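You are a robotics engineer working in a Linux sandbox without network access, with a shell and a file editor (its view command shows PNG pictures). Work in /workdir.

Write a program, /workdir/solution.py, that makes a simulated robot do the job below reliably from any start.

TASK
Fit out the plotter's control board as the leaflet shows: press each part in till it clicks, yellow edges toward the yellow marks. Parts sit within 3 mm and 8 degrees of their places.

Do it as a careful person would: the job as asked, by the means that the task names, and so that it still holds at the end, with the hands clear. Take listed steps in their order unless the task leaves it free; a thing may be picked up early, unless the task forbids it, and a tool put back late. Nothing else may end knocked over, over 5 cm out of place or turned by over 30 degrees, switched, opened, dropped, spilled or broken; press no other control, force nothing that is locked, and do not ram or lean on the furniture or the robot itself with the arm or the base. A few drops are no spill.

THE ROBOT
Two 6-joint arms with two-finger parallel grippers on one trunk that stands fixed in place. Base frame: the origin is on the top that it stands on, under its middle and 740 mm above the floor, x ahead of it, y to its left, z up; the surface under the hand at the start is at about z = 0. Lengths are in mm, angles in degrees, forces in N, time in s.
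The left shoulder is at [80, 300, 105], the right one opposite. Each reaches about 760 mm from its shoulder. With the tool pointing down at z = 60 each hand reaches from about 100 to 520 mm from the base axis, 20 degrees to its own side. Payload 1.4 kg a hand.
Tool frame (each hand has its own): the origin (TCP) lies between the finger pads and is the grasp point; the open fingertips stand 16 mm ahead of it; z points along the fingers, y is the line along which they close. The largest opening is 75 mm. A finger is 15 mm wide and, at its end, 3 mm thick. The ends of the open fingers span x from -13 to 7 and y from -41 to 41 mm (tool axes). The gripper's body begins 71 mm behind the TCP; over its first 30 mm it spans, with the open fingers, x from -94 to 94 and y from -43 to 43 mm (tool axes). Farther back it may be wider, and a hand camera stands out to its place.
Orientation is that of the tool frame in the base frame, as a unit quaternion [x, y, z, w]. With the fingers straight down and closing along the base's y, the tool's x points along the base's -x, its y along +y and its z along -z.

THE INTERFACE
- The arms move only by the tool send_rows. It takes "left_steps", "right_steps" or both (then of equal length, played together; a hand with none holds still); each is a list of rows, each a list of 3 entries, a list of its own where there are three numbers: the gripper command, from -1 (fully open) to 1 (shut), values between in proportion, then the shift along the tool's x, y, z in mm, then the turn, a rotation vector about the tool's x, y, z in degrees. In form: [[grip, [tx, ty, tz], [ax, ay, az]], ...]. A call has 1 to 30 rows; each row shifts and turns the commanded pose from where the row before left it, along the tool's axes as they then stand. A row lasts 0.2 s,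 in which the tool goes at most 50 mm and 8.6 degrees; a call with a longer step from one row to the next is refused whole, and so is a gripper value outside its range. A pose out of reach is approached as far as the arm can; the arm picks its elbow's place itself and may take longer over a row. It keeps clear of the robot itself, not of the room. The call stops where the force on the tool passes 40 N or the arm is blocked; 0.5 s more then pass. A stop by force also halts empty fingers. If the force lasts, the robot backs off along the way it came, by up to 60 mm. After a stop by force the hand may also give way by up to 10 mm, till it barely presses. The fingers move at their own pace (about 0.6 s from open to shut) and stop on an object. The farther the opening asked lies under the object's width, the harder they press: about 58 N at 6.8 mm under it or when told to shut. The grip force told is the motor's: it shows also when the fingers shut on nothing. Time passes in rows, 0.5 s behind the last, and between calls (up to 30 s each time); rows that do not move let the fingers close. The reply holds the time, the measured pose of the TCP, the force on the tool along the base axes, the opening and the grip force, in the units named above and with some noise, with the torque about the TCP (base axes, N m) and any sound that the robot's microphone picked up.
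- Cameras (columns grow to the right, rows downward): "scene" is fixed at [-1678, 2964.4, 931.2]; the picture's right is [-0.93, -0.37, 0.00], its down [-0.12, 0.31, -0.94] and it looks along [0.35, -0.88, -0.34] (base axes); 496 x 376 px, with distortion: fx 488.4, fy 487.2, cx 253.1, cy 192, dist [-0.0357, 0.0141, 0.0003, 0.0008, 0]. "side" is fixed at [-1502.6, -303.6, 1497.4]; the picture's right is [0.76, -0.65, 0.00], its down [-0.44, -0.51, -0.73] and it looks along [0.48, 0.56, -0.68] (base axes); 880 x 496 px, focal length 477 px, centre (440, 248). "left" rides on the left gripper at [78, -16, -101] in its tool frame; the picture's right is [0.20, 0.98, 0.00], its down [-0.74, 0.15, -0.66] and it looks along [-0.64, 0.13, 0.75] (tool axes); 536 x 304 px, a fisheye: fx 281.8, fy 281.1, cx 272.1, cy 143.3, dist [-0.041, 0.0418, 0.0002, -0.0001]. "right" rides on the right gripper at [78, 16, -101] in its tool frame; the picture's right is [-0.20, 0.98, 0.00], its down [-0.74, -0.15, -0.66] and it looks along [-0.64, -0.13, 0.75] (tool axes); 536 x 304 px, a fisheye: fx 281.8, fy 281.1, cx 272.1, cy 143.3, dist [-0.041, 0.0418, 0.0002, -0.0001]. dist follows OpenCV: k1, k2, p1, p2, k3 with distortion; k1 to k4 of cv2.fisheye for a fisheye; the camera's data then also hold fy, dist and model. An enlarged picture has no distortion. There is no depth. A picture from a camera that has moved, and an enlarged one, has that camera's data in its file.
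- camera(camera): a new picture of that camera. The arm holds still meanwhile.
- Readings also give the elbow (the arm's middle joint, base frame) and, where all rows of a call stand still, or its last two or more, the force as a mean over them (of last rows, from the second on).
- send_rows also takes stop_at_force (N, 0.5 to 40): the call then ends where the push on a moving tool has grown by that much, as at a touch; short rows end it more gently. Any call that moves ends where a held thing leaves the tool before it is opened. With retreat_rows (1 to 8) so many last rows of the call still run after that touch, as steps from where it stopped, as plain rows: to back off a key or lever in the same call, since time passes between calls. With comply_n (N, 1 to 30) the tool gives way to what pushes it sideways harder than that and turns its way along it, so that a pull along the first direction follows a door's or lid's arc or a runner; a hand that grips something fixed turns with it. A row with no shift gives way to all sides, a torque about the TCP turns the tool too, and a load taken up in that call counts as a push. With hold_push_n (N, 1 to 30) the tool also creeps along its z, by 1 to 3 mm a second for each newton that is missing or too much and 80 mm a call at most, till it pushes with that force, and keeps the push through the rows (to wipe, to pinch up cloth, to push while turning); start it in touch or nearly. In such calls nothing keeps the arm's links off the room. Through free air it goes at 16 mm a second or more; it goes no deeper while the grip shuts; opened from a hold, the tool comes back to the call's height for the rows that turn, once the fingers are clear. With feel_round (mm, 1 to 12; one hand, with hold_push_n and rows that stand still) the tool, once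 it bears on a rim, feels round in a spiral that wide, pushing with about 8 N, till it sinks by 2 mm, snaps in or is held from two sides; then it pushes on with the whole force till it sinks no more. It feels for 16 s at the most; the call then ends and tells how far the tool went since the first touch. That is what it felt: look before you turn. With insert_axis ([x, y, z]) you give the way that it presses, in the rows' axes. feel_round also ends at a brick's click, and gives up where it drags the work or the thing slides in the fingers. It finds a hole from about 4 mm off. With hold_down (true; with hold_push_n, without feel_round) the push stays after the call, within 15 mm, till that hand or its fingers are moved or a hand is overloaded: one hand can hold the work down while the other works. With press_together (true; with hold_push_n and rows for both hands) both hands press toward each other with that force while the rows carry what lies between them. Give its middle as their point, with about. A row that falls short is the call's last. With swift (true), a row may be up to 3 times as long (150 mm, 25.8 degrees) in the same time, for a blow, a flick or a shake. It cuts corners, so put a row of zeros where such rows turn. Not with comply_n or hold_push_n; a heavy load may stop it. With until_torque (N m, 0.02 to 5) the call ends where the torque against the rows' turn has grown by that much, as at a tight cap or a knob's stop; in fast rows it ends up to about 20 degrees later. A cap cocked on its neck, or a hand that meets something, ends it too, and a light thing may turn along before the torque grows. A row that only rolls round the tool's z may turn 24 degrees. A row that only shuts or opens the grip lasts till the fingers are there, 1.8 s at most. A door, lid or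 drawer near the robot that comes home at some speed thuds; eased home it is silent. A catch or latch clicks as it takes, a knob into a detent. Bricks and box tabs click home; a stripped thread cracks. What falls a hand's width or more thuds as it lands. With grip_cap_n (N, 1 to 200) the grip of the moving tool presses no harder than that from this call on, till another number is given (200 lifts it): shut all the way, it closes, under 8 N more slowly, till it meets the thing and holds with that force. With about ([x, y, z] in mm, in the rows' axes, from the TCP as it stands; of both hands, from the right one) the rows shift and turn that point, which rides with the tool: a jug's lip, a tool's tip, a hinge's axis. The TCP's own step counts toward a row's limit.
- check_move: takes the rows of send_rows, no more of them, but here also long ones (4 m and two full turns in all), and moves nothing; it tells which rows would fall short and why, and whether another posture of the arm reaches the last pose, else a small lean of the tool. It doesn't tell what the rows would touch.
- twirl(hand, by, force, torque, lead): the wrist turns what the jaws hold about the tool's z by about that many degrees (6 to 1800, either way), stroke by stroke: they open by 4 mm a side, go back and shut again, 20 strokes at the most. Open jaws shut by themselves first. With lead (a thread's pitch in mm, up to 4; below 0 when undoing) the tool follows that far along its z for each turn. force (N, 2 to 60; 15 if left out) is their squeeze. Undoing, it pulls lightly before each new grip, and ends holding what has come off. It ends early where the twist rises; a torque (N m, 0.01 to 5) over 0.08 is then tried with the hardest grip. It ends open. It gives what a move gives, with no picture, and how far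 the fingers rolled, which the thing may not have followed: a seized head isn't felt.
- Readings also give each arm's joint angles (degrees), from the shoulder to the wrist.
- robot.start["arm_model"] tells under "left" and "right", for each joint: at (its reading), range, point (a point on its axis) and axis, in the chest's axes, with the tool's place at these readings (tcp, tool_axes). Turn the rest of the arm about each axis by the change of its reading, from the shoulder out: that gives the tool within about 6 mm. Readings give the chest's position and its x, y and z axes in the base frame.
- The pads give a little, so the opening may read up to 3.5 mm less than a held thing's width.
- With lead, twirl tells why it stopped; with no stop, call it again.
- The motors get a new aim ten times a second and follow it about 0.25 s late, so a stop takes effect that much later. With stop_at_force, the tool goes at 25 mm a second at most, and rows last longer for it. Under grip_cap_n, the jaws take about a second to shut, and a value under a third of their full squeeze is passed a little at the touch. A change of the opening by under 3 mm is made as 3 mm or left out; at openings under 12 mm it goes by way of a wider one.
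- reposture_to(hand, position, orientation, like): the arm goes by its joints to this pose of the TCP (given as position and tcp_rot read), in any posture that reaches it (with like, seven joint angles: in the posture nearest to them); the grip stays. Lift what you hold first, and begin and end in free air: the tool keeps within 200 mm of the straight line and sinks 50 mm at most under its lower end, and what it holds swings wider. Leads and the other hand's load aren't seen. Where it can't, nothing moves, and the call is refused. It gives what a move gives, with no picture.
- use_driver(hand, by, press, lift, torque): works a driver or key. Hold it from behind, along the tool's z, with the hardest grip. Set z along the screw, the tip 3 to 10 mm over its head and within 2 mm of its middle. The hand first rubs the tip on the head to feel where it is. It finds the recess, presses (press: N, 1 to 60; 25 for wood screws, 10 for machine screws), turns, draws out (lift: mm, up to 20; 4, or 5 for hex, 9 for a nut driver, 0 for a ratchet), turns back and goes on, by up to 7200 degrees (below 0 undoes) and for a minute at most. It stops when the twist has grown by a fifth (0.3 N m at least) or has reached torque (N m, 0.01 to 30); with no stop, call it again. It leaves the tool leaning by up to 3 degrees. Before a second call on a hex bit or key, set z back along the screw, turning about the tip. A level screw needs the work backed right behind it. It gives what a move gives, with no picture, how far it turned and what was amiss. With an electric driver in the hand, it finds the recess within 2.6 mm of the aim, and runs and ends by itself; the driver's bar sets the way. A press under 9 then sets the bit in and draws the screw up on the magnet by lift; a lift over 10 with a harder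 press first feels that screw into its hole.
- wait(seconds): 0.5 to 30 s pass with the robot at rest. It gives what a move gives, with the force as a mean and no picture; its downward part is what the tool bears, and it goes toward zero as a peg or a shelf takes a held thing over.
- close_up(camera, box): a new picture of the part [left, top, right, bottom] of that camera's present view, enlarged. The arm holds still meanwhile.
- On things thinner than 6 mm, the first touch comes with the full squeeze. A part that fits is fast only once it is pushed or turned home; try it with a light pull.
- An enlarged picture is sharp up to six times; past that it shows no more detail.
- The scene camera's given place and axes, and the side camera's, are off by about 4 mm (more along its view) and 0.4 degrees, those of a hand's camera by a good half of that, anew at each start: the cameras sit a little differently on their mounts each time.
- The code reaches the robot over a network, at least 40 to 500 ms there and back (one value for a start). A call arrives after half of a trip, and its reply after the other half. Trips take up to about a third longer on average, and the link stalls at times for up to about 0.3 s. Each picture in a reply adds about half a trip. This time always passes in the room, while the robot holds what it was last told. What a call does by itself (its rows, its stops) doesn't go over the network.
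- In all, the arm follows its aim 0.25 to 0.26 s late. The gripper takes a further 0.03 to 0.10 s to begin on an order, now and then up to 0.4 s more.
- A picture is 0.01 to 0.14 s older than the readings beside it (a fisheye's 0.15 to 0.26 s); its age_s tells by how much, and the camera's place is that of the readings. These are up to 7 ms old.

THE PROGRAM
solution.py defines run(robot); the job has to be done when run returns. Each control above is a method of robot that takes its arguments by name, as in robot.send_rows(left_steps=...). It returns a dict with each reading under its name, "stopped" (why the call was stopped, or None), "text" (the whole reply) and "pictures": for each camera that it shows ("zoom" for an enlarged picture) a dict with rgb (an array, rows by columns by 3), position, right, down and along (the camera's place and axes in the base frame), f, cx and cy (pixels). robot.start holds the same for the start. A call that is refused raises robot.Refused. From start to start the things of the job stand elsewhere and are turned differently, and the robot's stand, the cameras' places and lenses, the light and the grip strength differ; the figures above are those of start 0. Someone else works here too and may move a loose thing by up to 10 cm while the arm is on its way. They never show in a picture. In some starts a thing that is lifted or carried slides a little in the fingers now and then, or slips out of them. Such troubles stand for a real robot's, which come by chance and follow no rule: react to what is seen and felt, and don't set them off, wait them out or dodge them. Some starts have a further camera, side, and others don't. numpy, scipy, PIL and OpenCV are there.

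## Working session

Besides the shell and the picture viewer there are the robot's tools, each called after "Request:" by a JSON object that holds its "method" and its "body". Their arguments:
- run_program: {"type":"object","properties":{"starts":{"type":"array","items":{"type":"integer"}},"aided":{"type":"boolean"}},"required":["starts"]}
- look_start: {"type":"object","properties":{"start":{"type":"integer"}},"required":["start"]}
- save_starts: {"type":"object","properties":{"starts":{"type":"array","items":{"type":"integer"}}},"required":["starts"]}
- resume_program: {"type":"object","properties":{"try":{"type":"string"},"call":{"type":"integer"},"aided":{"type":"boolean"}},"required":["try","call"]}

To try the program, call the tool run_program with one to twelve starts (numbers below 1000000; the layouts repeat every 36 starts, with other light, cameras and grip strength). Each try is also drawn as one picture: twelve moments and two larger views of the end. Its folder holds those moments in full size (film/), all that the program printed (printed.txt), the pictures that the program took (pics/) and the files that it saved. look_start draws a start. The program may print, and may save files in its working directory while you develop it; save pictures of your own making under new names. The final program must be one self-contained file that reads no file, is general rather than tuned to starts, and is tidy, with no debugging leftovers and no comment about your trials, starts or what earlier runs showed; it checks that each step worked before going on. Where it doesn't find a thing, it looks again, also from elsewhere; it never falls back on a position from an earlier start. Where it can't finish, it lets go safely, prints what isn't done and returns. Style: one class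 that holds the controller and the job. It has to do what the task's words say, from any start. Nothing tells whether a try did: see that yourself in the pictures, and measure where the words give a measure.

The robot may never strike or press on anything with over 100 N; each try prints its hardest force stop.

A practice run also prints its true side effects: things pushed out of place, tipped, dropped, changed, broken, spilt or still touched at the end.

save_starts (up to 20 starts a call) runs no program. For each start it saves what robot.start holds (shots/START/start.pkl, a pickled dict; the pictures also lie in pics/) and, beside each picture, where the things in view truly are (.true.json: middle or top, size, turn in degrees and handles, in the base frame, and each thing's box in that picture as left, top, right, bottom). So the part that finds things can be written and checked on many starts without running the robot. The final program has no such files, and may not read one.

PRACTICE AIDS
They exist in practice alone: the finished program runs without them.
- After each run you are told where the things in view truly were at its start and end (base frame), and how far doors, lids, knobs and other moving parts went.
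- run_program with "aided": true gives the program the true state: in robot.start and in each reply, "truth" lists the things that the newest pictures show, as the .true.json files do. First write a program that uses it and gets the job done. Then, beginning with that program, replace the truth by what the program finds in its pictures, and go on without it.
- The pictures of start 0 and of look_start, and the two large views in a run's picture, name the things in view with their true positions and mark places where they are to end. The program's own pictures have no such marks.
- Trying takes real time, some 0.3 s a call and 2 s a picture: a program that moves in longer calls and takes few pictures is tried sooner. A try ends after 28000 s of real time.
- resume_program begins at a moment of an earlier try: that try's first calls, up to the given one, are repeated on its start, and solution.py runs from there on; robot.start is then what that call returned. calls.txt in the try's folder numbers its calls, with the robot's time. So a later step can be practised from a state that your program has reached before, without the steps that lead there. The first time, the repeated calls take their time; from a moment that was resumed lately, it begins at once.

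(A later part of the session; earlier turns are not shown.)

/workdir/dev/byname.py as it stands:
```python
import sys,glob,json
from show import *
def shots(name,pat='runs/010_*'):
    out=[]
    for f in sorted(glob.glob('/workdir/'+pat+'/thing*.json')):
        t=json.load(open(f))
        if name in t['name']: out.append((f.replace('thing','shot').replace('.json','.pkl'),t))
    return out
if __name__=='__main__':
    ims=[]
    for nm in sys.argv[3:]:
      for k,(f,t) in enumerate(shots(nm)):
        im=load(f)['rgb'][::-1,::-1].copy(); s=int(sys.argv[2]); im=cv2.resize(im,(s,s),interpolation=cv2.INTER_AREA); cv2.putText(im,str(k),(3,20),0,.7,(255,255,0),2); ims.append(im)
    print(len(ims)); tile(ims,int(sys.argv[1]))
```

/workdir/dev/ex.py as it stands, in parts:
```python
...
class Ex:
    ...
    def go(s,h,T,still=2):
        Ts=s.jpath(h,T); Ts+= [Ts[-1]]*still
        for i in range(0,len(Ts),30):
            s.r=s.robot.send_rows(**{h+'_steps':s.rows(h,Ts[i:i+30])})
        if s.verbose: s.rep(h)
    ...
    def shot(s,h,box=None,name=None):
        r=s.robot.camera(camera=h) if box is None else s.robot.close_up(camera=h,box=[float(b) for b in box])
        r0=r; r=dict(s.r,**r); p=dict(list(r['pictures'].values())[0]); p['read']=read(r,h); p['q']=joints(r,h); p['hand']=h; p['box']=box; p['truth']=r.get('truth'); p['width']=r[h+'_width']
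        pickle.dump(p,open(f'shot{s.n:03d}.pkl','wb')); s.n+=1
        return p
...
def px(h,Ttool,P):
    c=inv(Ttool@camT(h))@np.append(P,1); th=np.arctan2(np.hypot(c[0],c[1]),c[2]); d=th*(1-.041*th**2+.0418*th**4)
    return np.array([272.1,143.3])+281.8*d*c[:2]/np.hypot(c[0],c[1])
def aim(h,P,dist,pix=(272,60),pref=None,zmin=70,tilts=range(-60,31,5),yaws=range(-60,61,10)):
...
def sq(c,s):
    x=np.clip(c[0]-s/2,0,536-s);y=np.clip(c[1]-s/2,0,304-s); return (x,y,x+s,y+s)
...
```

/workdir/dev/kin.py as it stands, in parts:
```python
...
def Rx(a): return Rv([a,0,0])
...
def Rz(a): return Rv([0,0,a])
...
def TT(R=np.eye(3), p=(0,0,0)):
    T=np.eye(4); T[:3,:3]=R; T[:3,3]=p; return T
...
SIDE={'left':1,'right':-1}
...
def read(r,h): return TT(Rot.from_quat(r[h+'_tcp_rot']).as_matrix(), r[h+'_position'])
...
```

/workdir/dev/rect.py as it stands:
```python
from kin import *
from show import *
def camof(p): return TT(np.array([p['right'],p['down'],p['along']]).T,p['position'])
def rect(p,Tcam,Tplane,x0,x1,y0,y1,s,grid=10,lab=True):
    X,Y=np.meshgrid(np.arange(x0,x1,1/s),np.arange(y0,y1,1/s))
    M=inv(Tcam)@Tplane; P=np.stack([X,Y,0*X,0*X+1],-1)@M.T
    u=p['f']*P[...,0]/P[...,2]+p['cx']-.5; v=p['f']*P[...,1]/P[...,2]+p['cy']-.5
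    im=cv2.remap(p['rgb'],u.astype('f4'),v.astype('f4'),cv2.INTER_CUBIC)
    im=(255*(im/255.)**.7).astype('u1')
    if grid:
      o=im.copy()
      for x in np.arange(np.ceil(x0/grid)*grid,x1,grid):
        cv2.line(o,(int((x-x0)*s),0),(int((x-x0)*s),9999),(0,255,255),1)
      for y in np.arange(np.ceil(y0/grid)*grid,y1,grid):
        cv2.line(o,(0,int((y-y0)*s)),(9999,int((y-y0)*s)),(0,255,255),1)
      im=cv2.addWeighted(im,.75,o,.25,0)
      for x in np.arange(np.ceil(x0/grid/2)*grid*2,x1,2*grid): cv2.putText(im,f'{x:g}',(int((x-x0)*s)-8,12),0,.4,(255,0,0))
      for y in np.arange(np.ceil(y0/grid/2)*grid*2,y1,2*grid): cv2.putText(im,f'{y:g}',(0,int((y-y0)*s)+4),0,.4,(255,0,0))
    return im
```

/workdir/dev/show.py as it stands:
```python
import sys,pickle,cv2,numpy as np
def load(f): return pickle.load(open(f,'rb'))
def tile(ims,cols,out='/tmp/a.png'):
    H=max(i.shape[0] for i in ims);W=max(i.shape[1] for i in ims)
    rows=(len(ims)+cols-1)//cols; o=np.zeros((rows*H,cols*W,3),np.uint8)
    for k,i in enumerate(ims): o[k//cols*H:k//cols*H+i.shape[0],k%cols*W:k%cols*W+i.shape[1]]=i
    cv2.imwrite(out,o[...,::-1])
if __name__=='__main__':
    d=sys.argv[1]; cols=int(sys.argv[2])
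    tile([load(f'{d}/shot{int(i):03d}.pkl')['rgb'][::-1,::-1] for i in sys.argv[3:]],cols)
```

View /tmp/a.png

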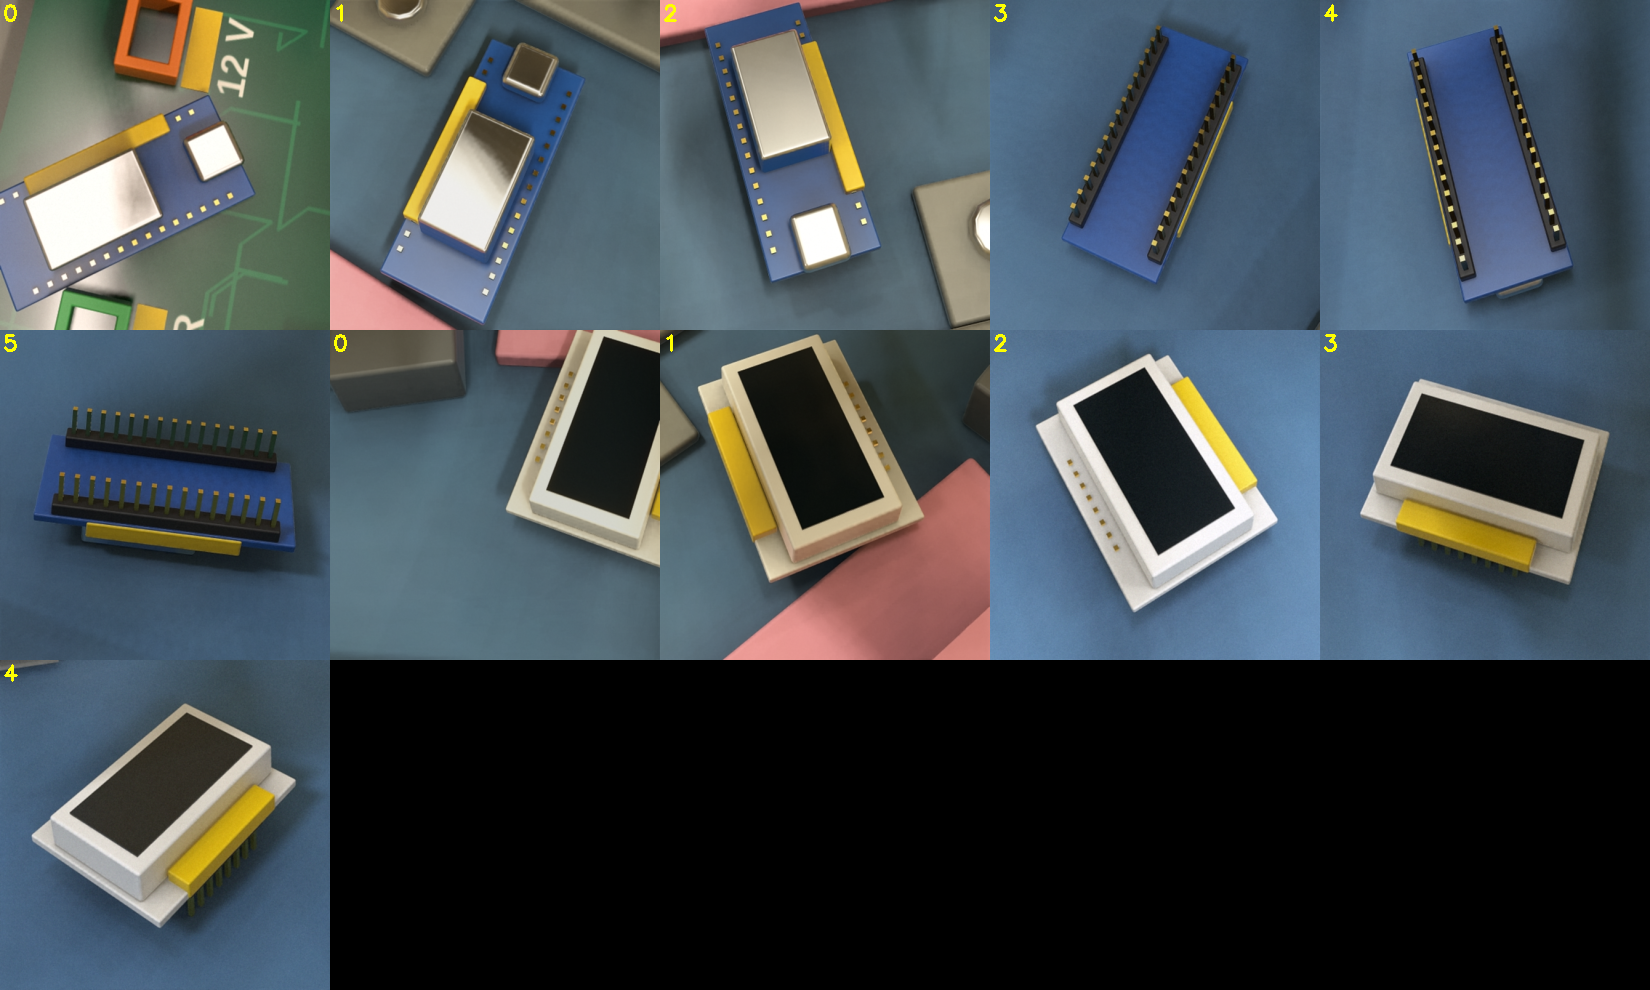

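```bash
cd /workdir; python3 dev/byname.py 6 300 stepper fuse relay; cp /tmp/a.png /tmp/b.png;  python3 dev/byname.py 7 250 motor power knob
```

```text
27
36
```

View /tmp/b.png

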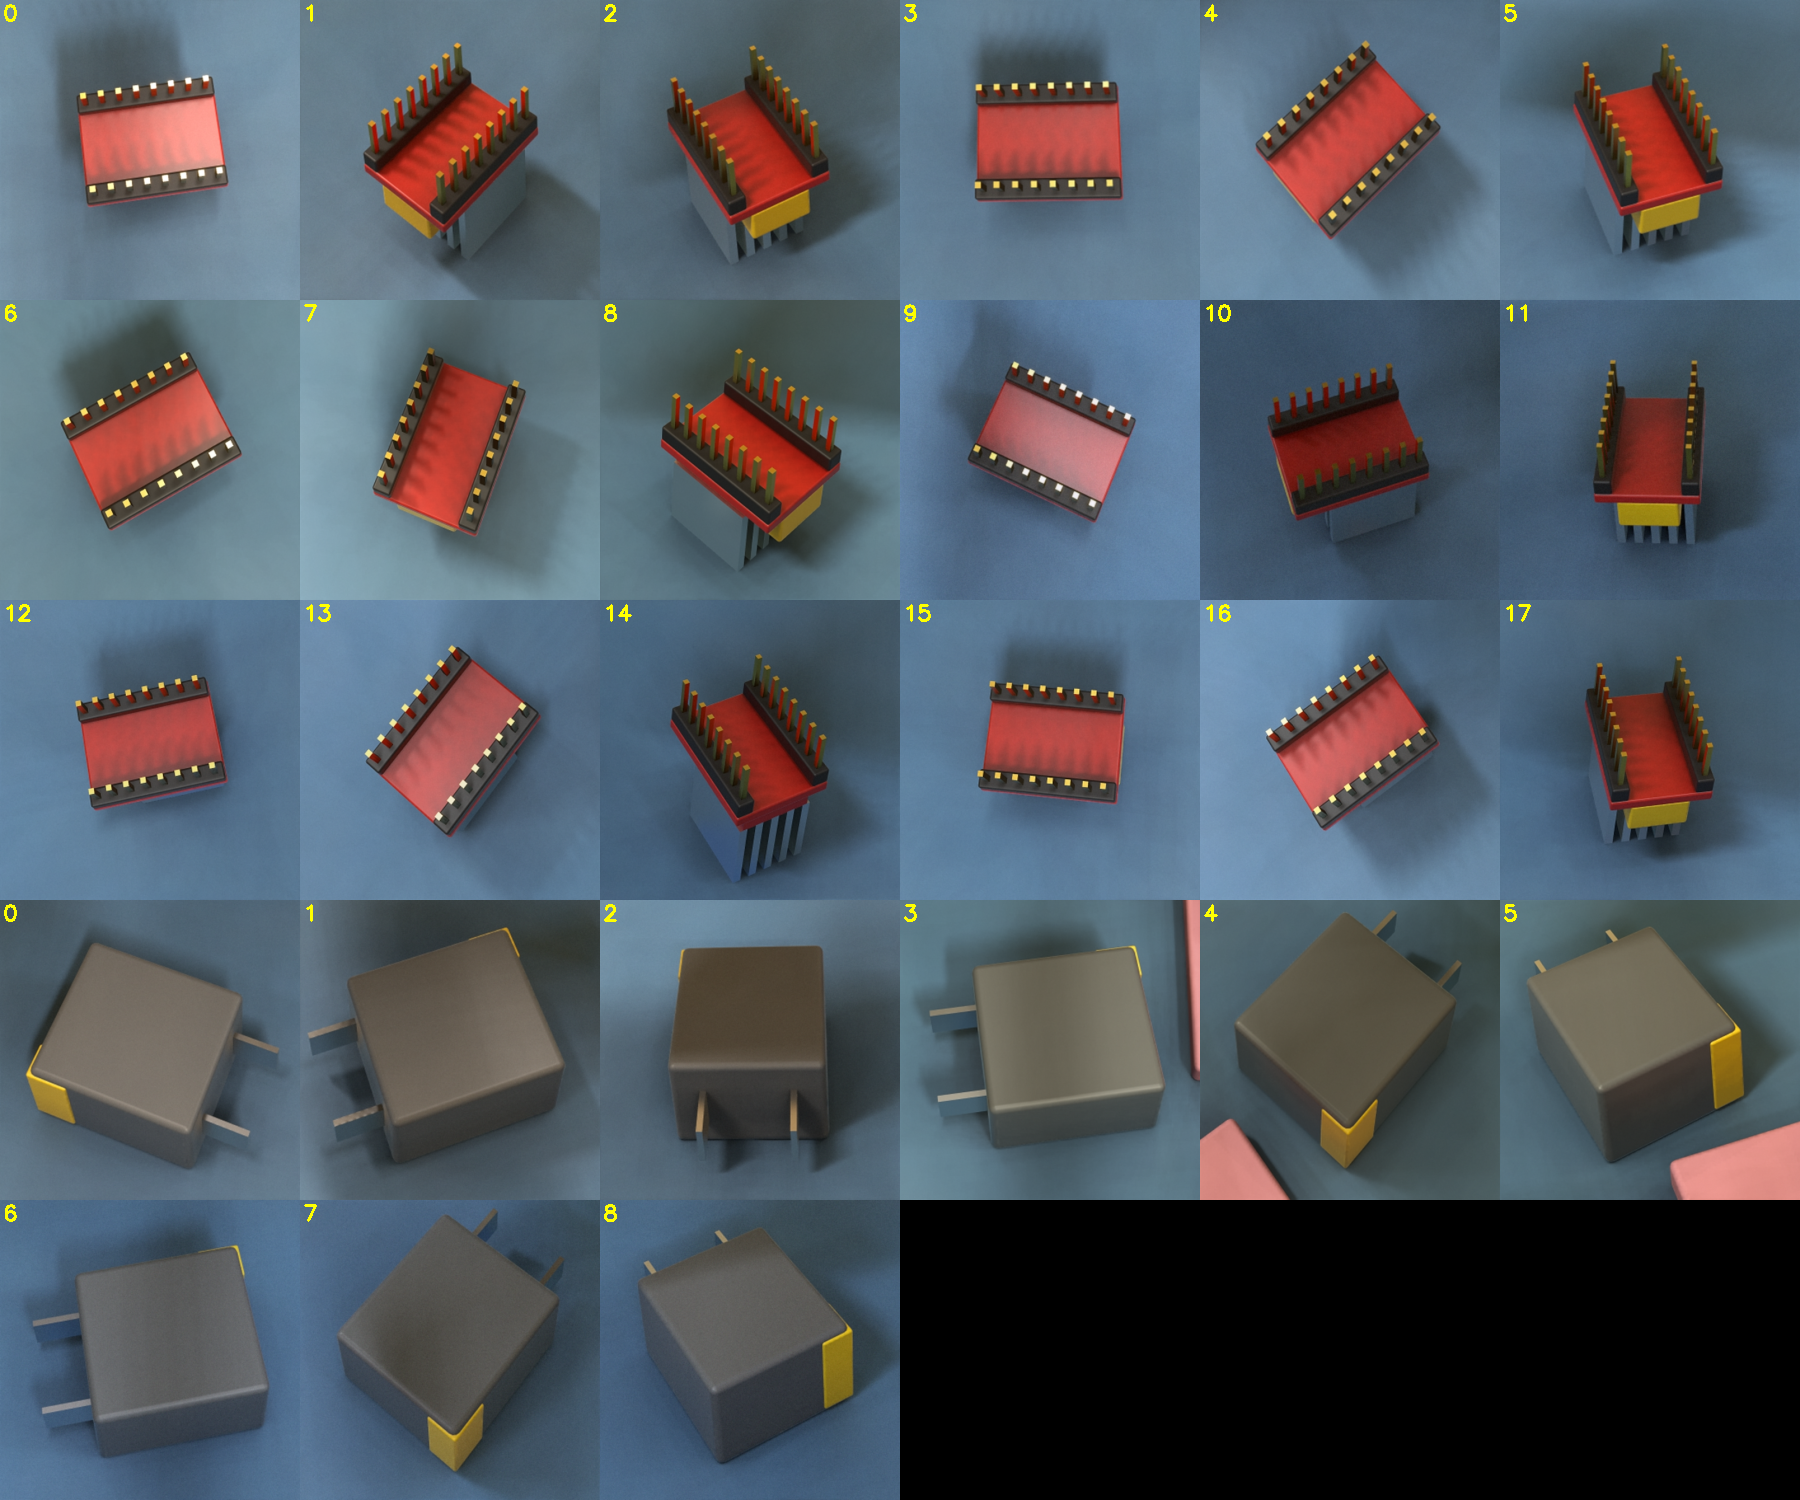

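View /tmp/a.png

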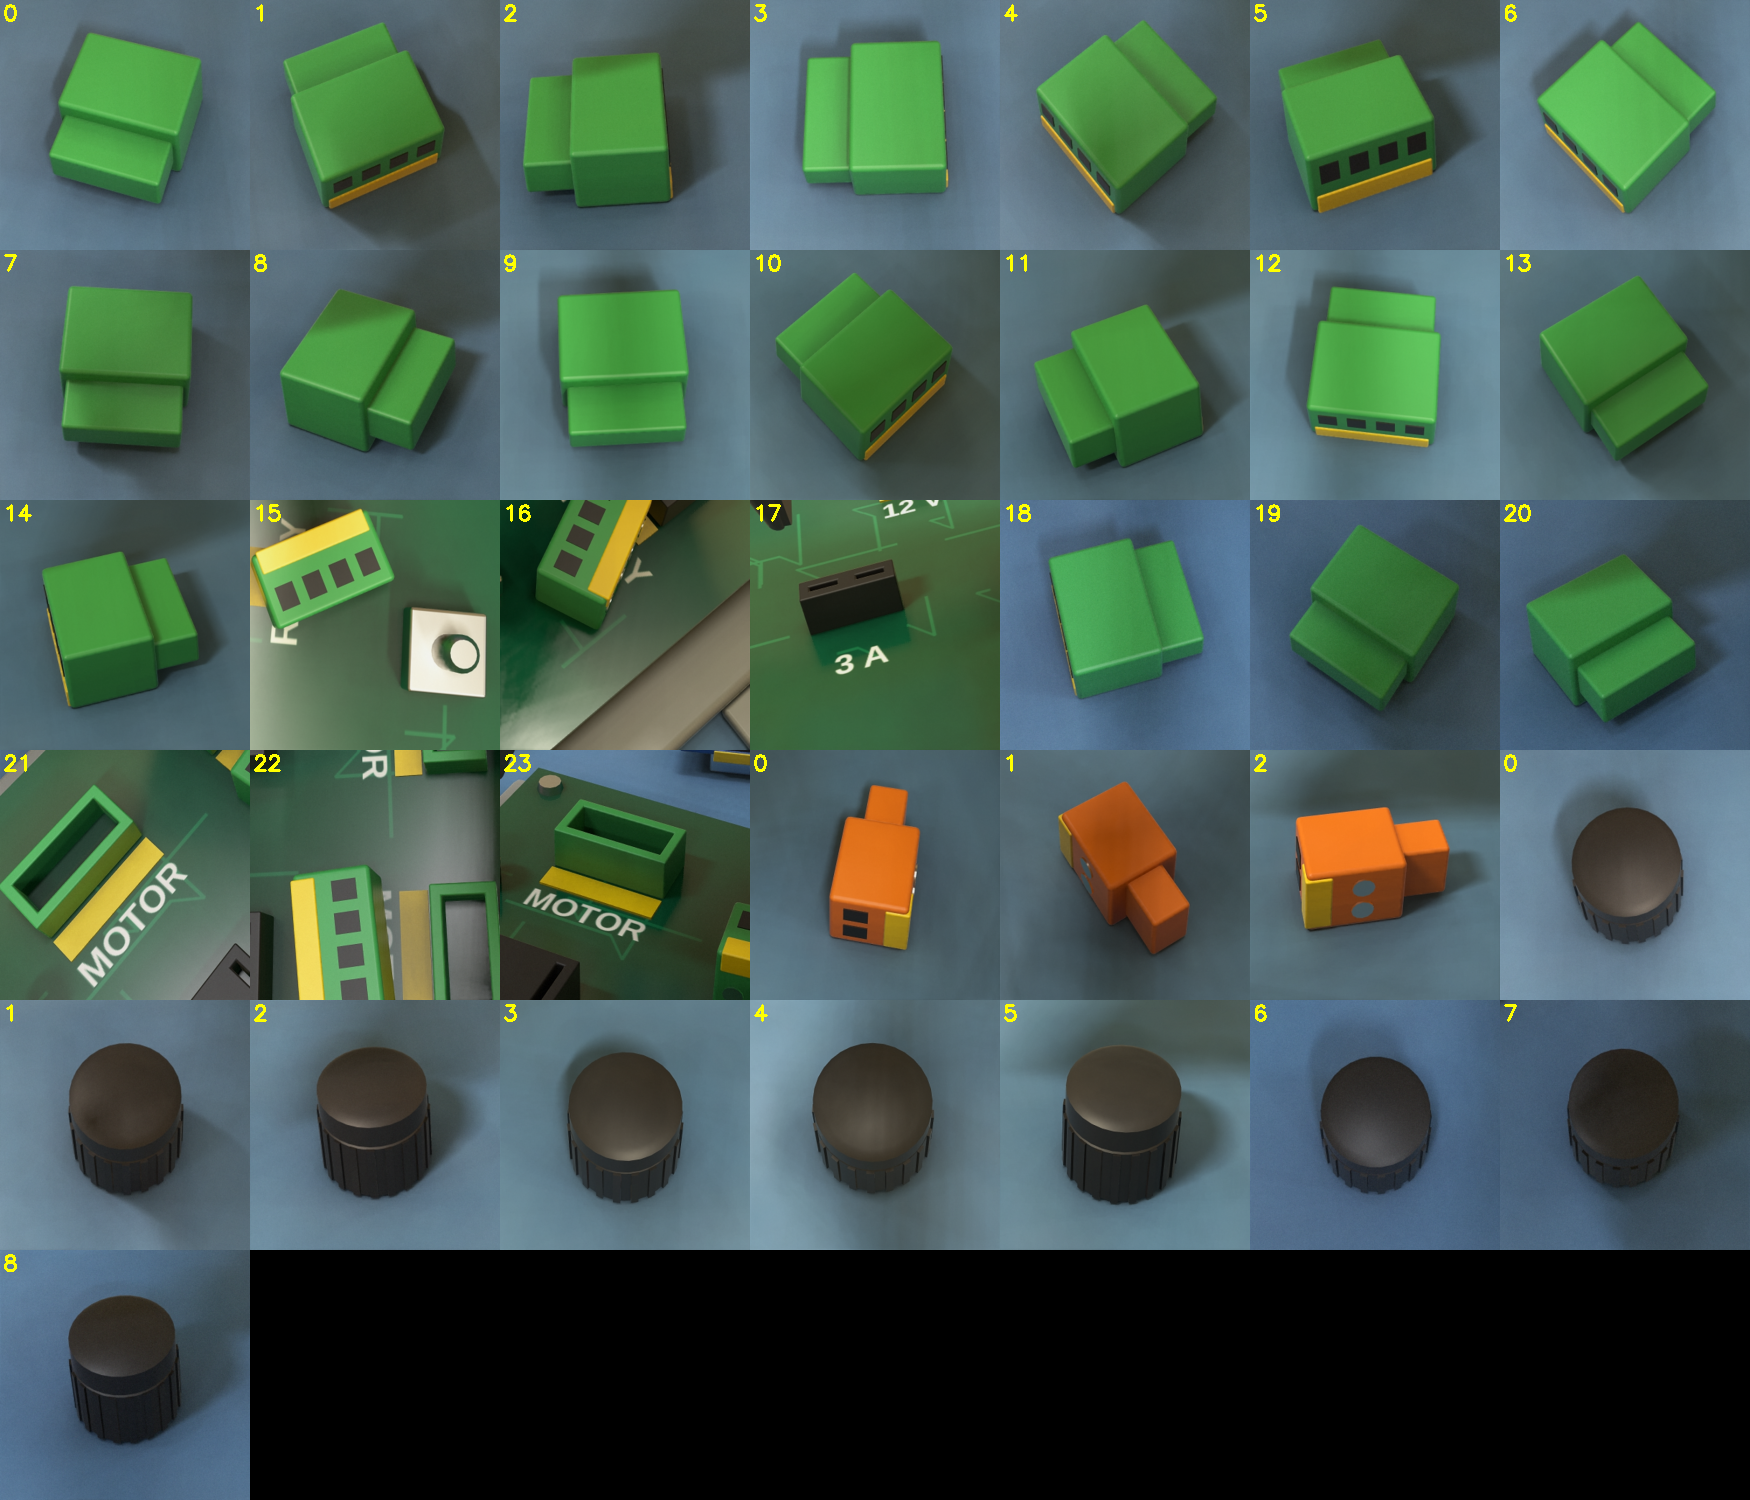

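```bash
cd /workdir
cat > solution.py <<'EOF'
import sys, os, time, json, cv2
sys.path.insert(0,'/workdir/dev')
from ex import *
def run(robot):
    e=Ex(robot); rng=np.random.default_rng(1)
    hs=np.array([t['centre'] for t in robot.start['truth'] if t['name']=='parts holder']); B=hs.mean(0)
    home=dict(e.cmd)
    for h in SIDE:
        n=0
        while n<22:
            P=B+[rng.uniform(-45,45),rng.uniform(-85,85),0]
            T=aim(h,P,rng.uniform(180,260),(272,70),(rng.uniform(-30,30),rng.uniform(-130,130)),zmin=75,yaws=range(-150,151,10))
            if T is None or T[0,3]>470: continue
            e.go(h,T,still=4); e.shot(h,(162,0,382,220)); n+=1
        e.go(h,home[h])
    for t in robot.start['truth']:
        if 'fuse' in t['name']:
            P=np.array(t['centre']); h='left'
            for pref in ((20,-70),(20,70),(-20,0),(-30,-80),(-30,80)):
                T=aim(h,P,175,(272,50),pref,zmin=50,yaws=range(-90,91,10))
                e.go(h,T,still=3); p=e.shot(h,sq(px(h,read(e.r,h),P),110))
                im=p['rgb'].astype(int); v,u=np.nonzero((im[...,0]>im[...,1]+20)&(im[...,2]>im[...,1]+30))
                if len(u)<100: continue
                u=(np.array([np.median(u),np.median(v)])-(p['cx'],p['cy']))/p['f']; r=np.linalg.norm(u); th=np.arctan(r)
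                c=np.array([272.1,143.3])+281.8*th*(1-.041*th**2+.0418*th**4)*u/r
                e.shot(h,sq(c,64)); json.dump(t,open(f'thing{e.n-1:03d}.json','w'))
EOF
```

```text
(no output)
```

Request:
{"method": "run_program", "body": {"starts": [3,8], "aided": true}}

```text
start 3: the program ran to its end; ended at 170 s after 90 calls; force stops 0; side effects: none; picture: runs/011_start3/film.png
truly, at the start (base frame, mm): controller module middle [293.0, 189.0, 9.0], turned 95.0 degrees; display module middle [349.0, -134.0, 8.0], turned -106.0 degrees; stepper driver module middle [344.0, 160.0, 11.0], turned 89.0 degrees; stepper driver module middle [437.0, 378.0, 13.0], turned 147.0 degrees; relay middle [398.0, -153.0, 8.0], turned 11.0 degrees; motor plug middle [413.0, -331.0, 7.0], turned 6.0 degrees; motor plug middle [307.0, -62.0, 21.0], turned 27.0 degrees; motor plug middle [462.0, -158.0, 7.0], turned 176.0 degrees; power plug middle [445.0, 37.0, 6.0], turned -70.0 degrees; menu knob middle [462.0, 129.0, 9.0], turned 111.0 degrees; parts holder middle [315.0, 300.0, 8.0], turned -90.0 degrees; parts holder middle [315.0, -240.0, 8.0], turned -90.0 degrees; leaflet middle [638.0, 63.0, 133.0], turned -95.0 degrees
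truly, at the end (base frame, mm): controller module middle [293.0, 189.0, 9.0], turned 95.0 degrees; display module middle [349.0, -134.0, 8.0], turned -106.0 degrees; stepper driver module middle [344.0, 160.0, 11.0], turned 89.0 degrees; stepper driver module middle [437.0, 378.0, 13.0], turned 147.0 degrees; relay middle [398.0, -153.0, 8.0], turned 11.0 degrees; motor plug middle [413.0, -331.0, 7.0], turned 6.0 degrees; motor plug middle [307.0, -62.0, 21.0], turned 27.0 degrees; motor plug middle [462.0, -158.0, 7.0], turned 176.0 degrees; power plug middle [445.0, 37.0, 6.0], turned -70.0 degrees; menu knob middle [462.0, 129.0, 9.0], turned 111.0 degrees; parts holder middle [315.0, 300.0, 8.0], turned -90.0 degrees; parts holder middle [315.0, -240.0, 8.0], turned -90.0 degrees; leaflet middle [638.0, 63.0, 133.0], turned -95.0 degrees

start 8: the program ran to its end; ended at 189 s after 105 calls; force stops 0; side effects: none; picture: runs/011_start8/film.png
truly, at the start (base frame, mm): controller module middle [399.0, 101.0, 9.0], turned 105.0 degrees; display module middle [454.0, -125.0, 8.0], turned -50.0 degrees; stepper driver module middle [419.0, -43.0, 13.0], turned 76.0 degrees; stepper driver module middle [415.0, 229.0, 13.0], turned -40.0 degrees; stepper driver module middle [334.0, 441.0, 13.0], turned 123.0 degrees; purple fuse middle [373.0, 178.0, 2.0], turned -13.0 degrees; relay middle [386.0, -164.0, 8.0], turned 19.0 degrees; motor plug middle [346.0, 42.0, 21.0], turned 27.0 degrees; motor plug middle [398.0, -262.0, 7.0], turned 114.0 degrees; motor plug middle [307.0, 69.0, 21.0], turned -85.0 degrees; power plug middle [356.0, -87.0, 11.0], turned 68.0 degrees; menu knob middle [230.0, -366.0, 9.0], turned 15.0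 degrees; parts holder middle [265.0, 300.0, 8.0], turned -90.0 degrees; parts holder middle [265.0, -240.0, 8.0], turned -90.0 degrees; leaflet middle [611.0, 98.0, 133.0], turned -91.0 degrees
truly, at the end (base frame, mm): controller module middle [399.0, 101.0, 9.0], turned 105.0 degrees; display module middle [454.0, -125.0, 8.0], turned -50.0 degrees; stepper driver module middle [419.0, -43.0, 13.0], turned 76.0 degrees; stepper driver module middle [415.0, 229.0, 13.0], turned -40.0 degrees; stepper driver module middle [334.0, 441.0, 13.0], turned 123.0 degrees; purple fuse middle [373.0, 178.0, 2.0], turned -13.0 degrees; relay middle [386.0, -164.0, 8.0], turned 19.0 degrees; motor plug middle [346.0, 42.0, 21.0], turned 27.0 degrees; motor plug middle [398.0, -262.0, 7.0], turned 114.0 degrees; motor plug middle [307.0, 69.0, 21.0], turned -85.0 degrees; power plug middle [356.0, -87.0, 11.0], turned 68.0 degrees; menu knob middle [230.0, -366.0, 9.0], turned 15.0 degrees; parts holder middle [265.0, 300.0, 8.0], turned -90.0 degrees; parts holder middle [265.0, -240.0, 8.0], turned -90.0 degrees; leaflet middle [611.0, 98.0, 133.0], turned -91.0 degrees
```

```bash
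cd /workdir; sed -i "s#runs/010_\*#runs/01[01]_*#" dev/byname.py; python3 dev/byname.py 5 300 fuse; cp /tmp/a.png /tmp/b.png; python3 dev/show.py runs/011_start3 3 0 5 9 24 30 35;  python3 -c "
import cv2,numpy as np
a=cv2.imread('/tmp/a.png');b=cv2.imread('/tmp/b.png');cv2.imwrite('/tmp/a.png',np.vstack([a,np.pad(b,((0,0),(0,a.shape[1]-b.shape[1]),(0,0)))]))"
```

```text
5
```

View /tmp/a.png

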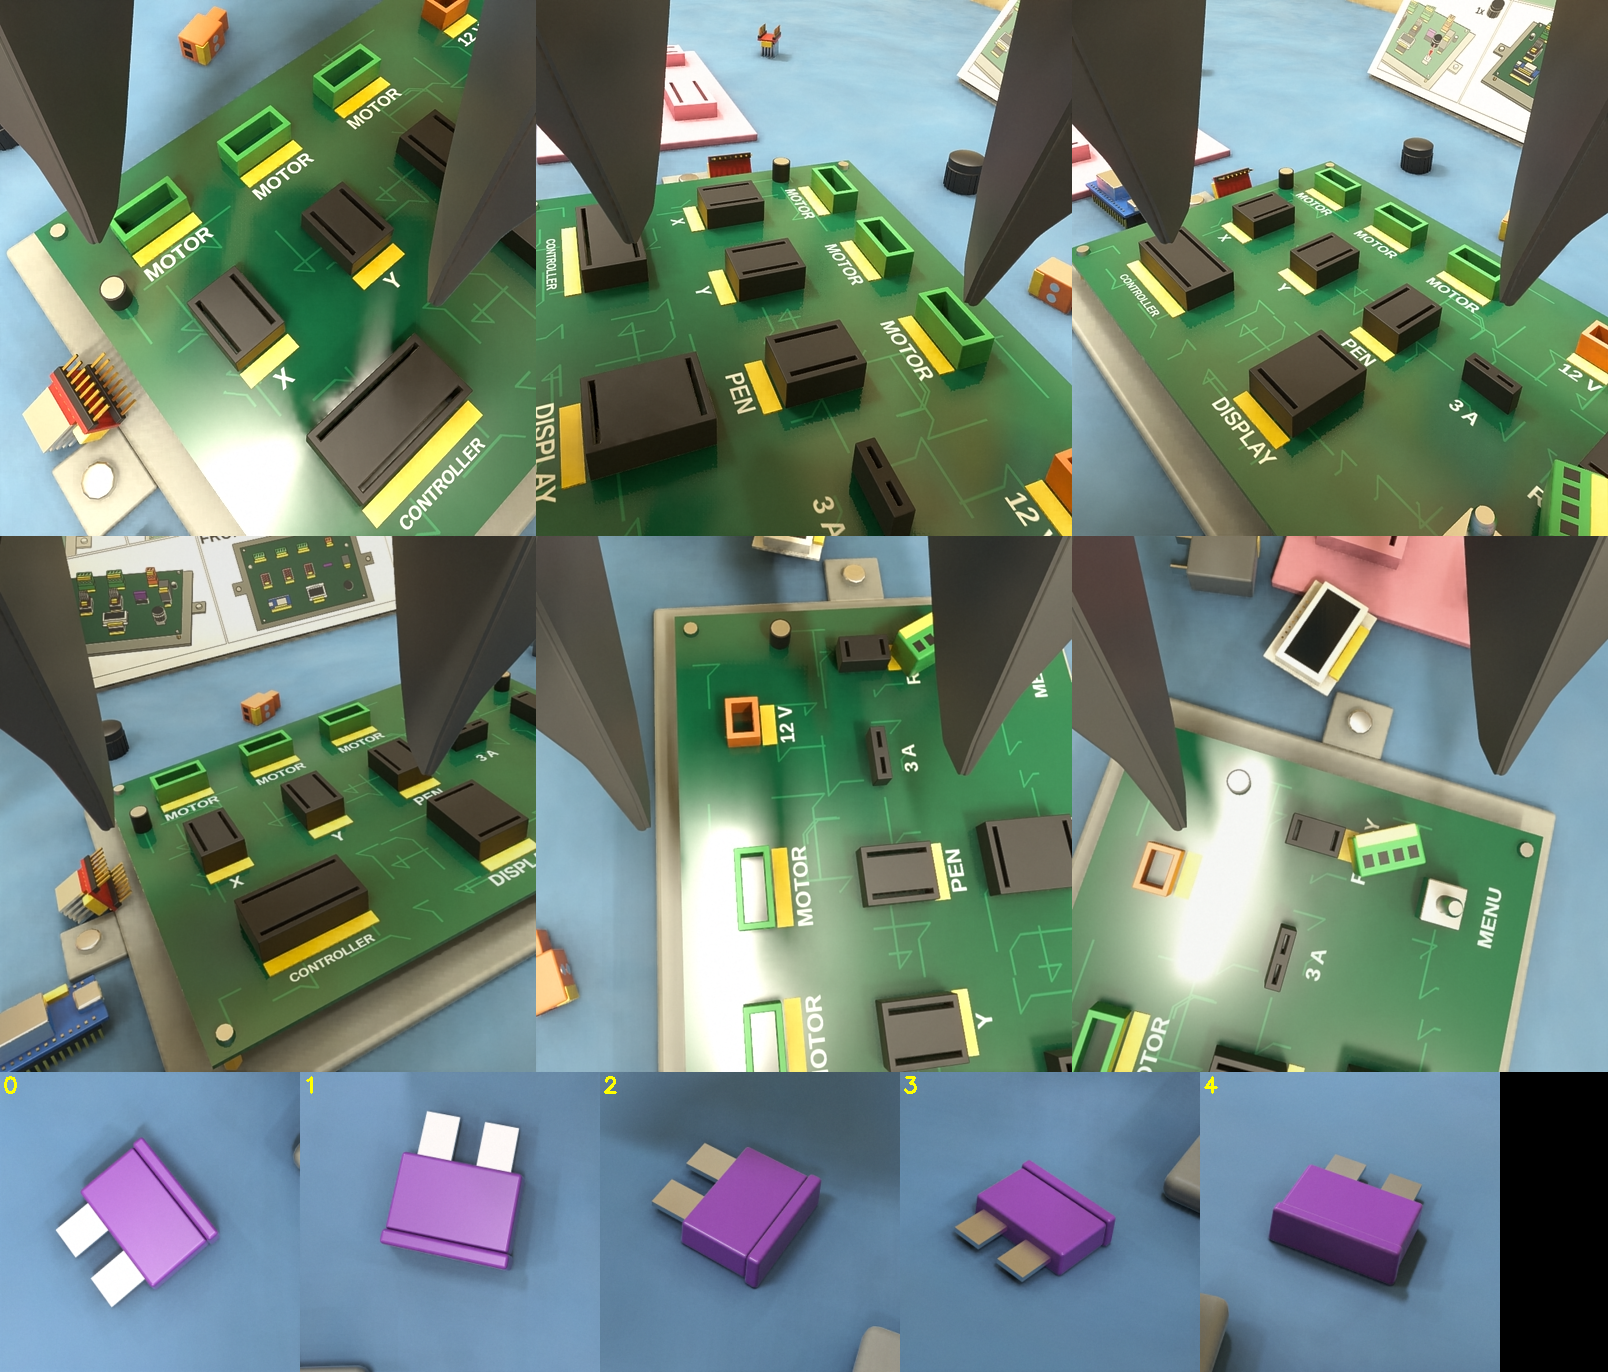

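```bash
cd /workdir/dev; python3 -c "
from rect import *
ims=[]
for s,(x,y) in ((1,(315,-120)),(4,(315,230))):
    p=load(f'../runs/008_start{s}/shot001.pkl')
    ims.append(rect(p,camof(p),TT(Rz(-90)@Rx(180),(x,y,9)),-170,170,-115,115,3.3))
tile(ims,1)
"
```

```text
(no output)
```

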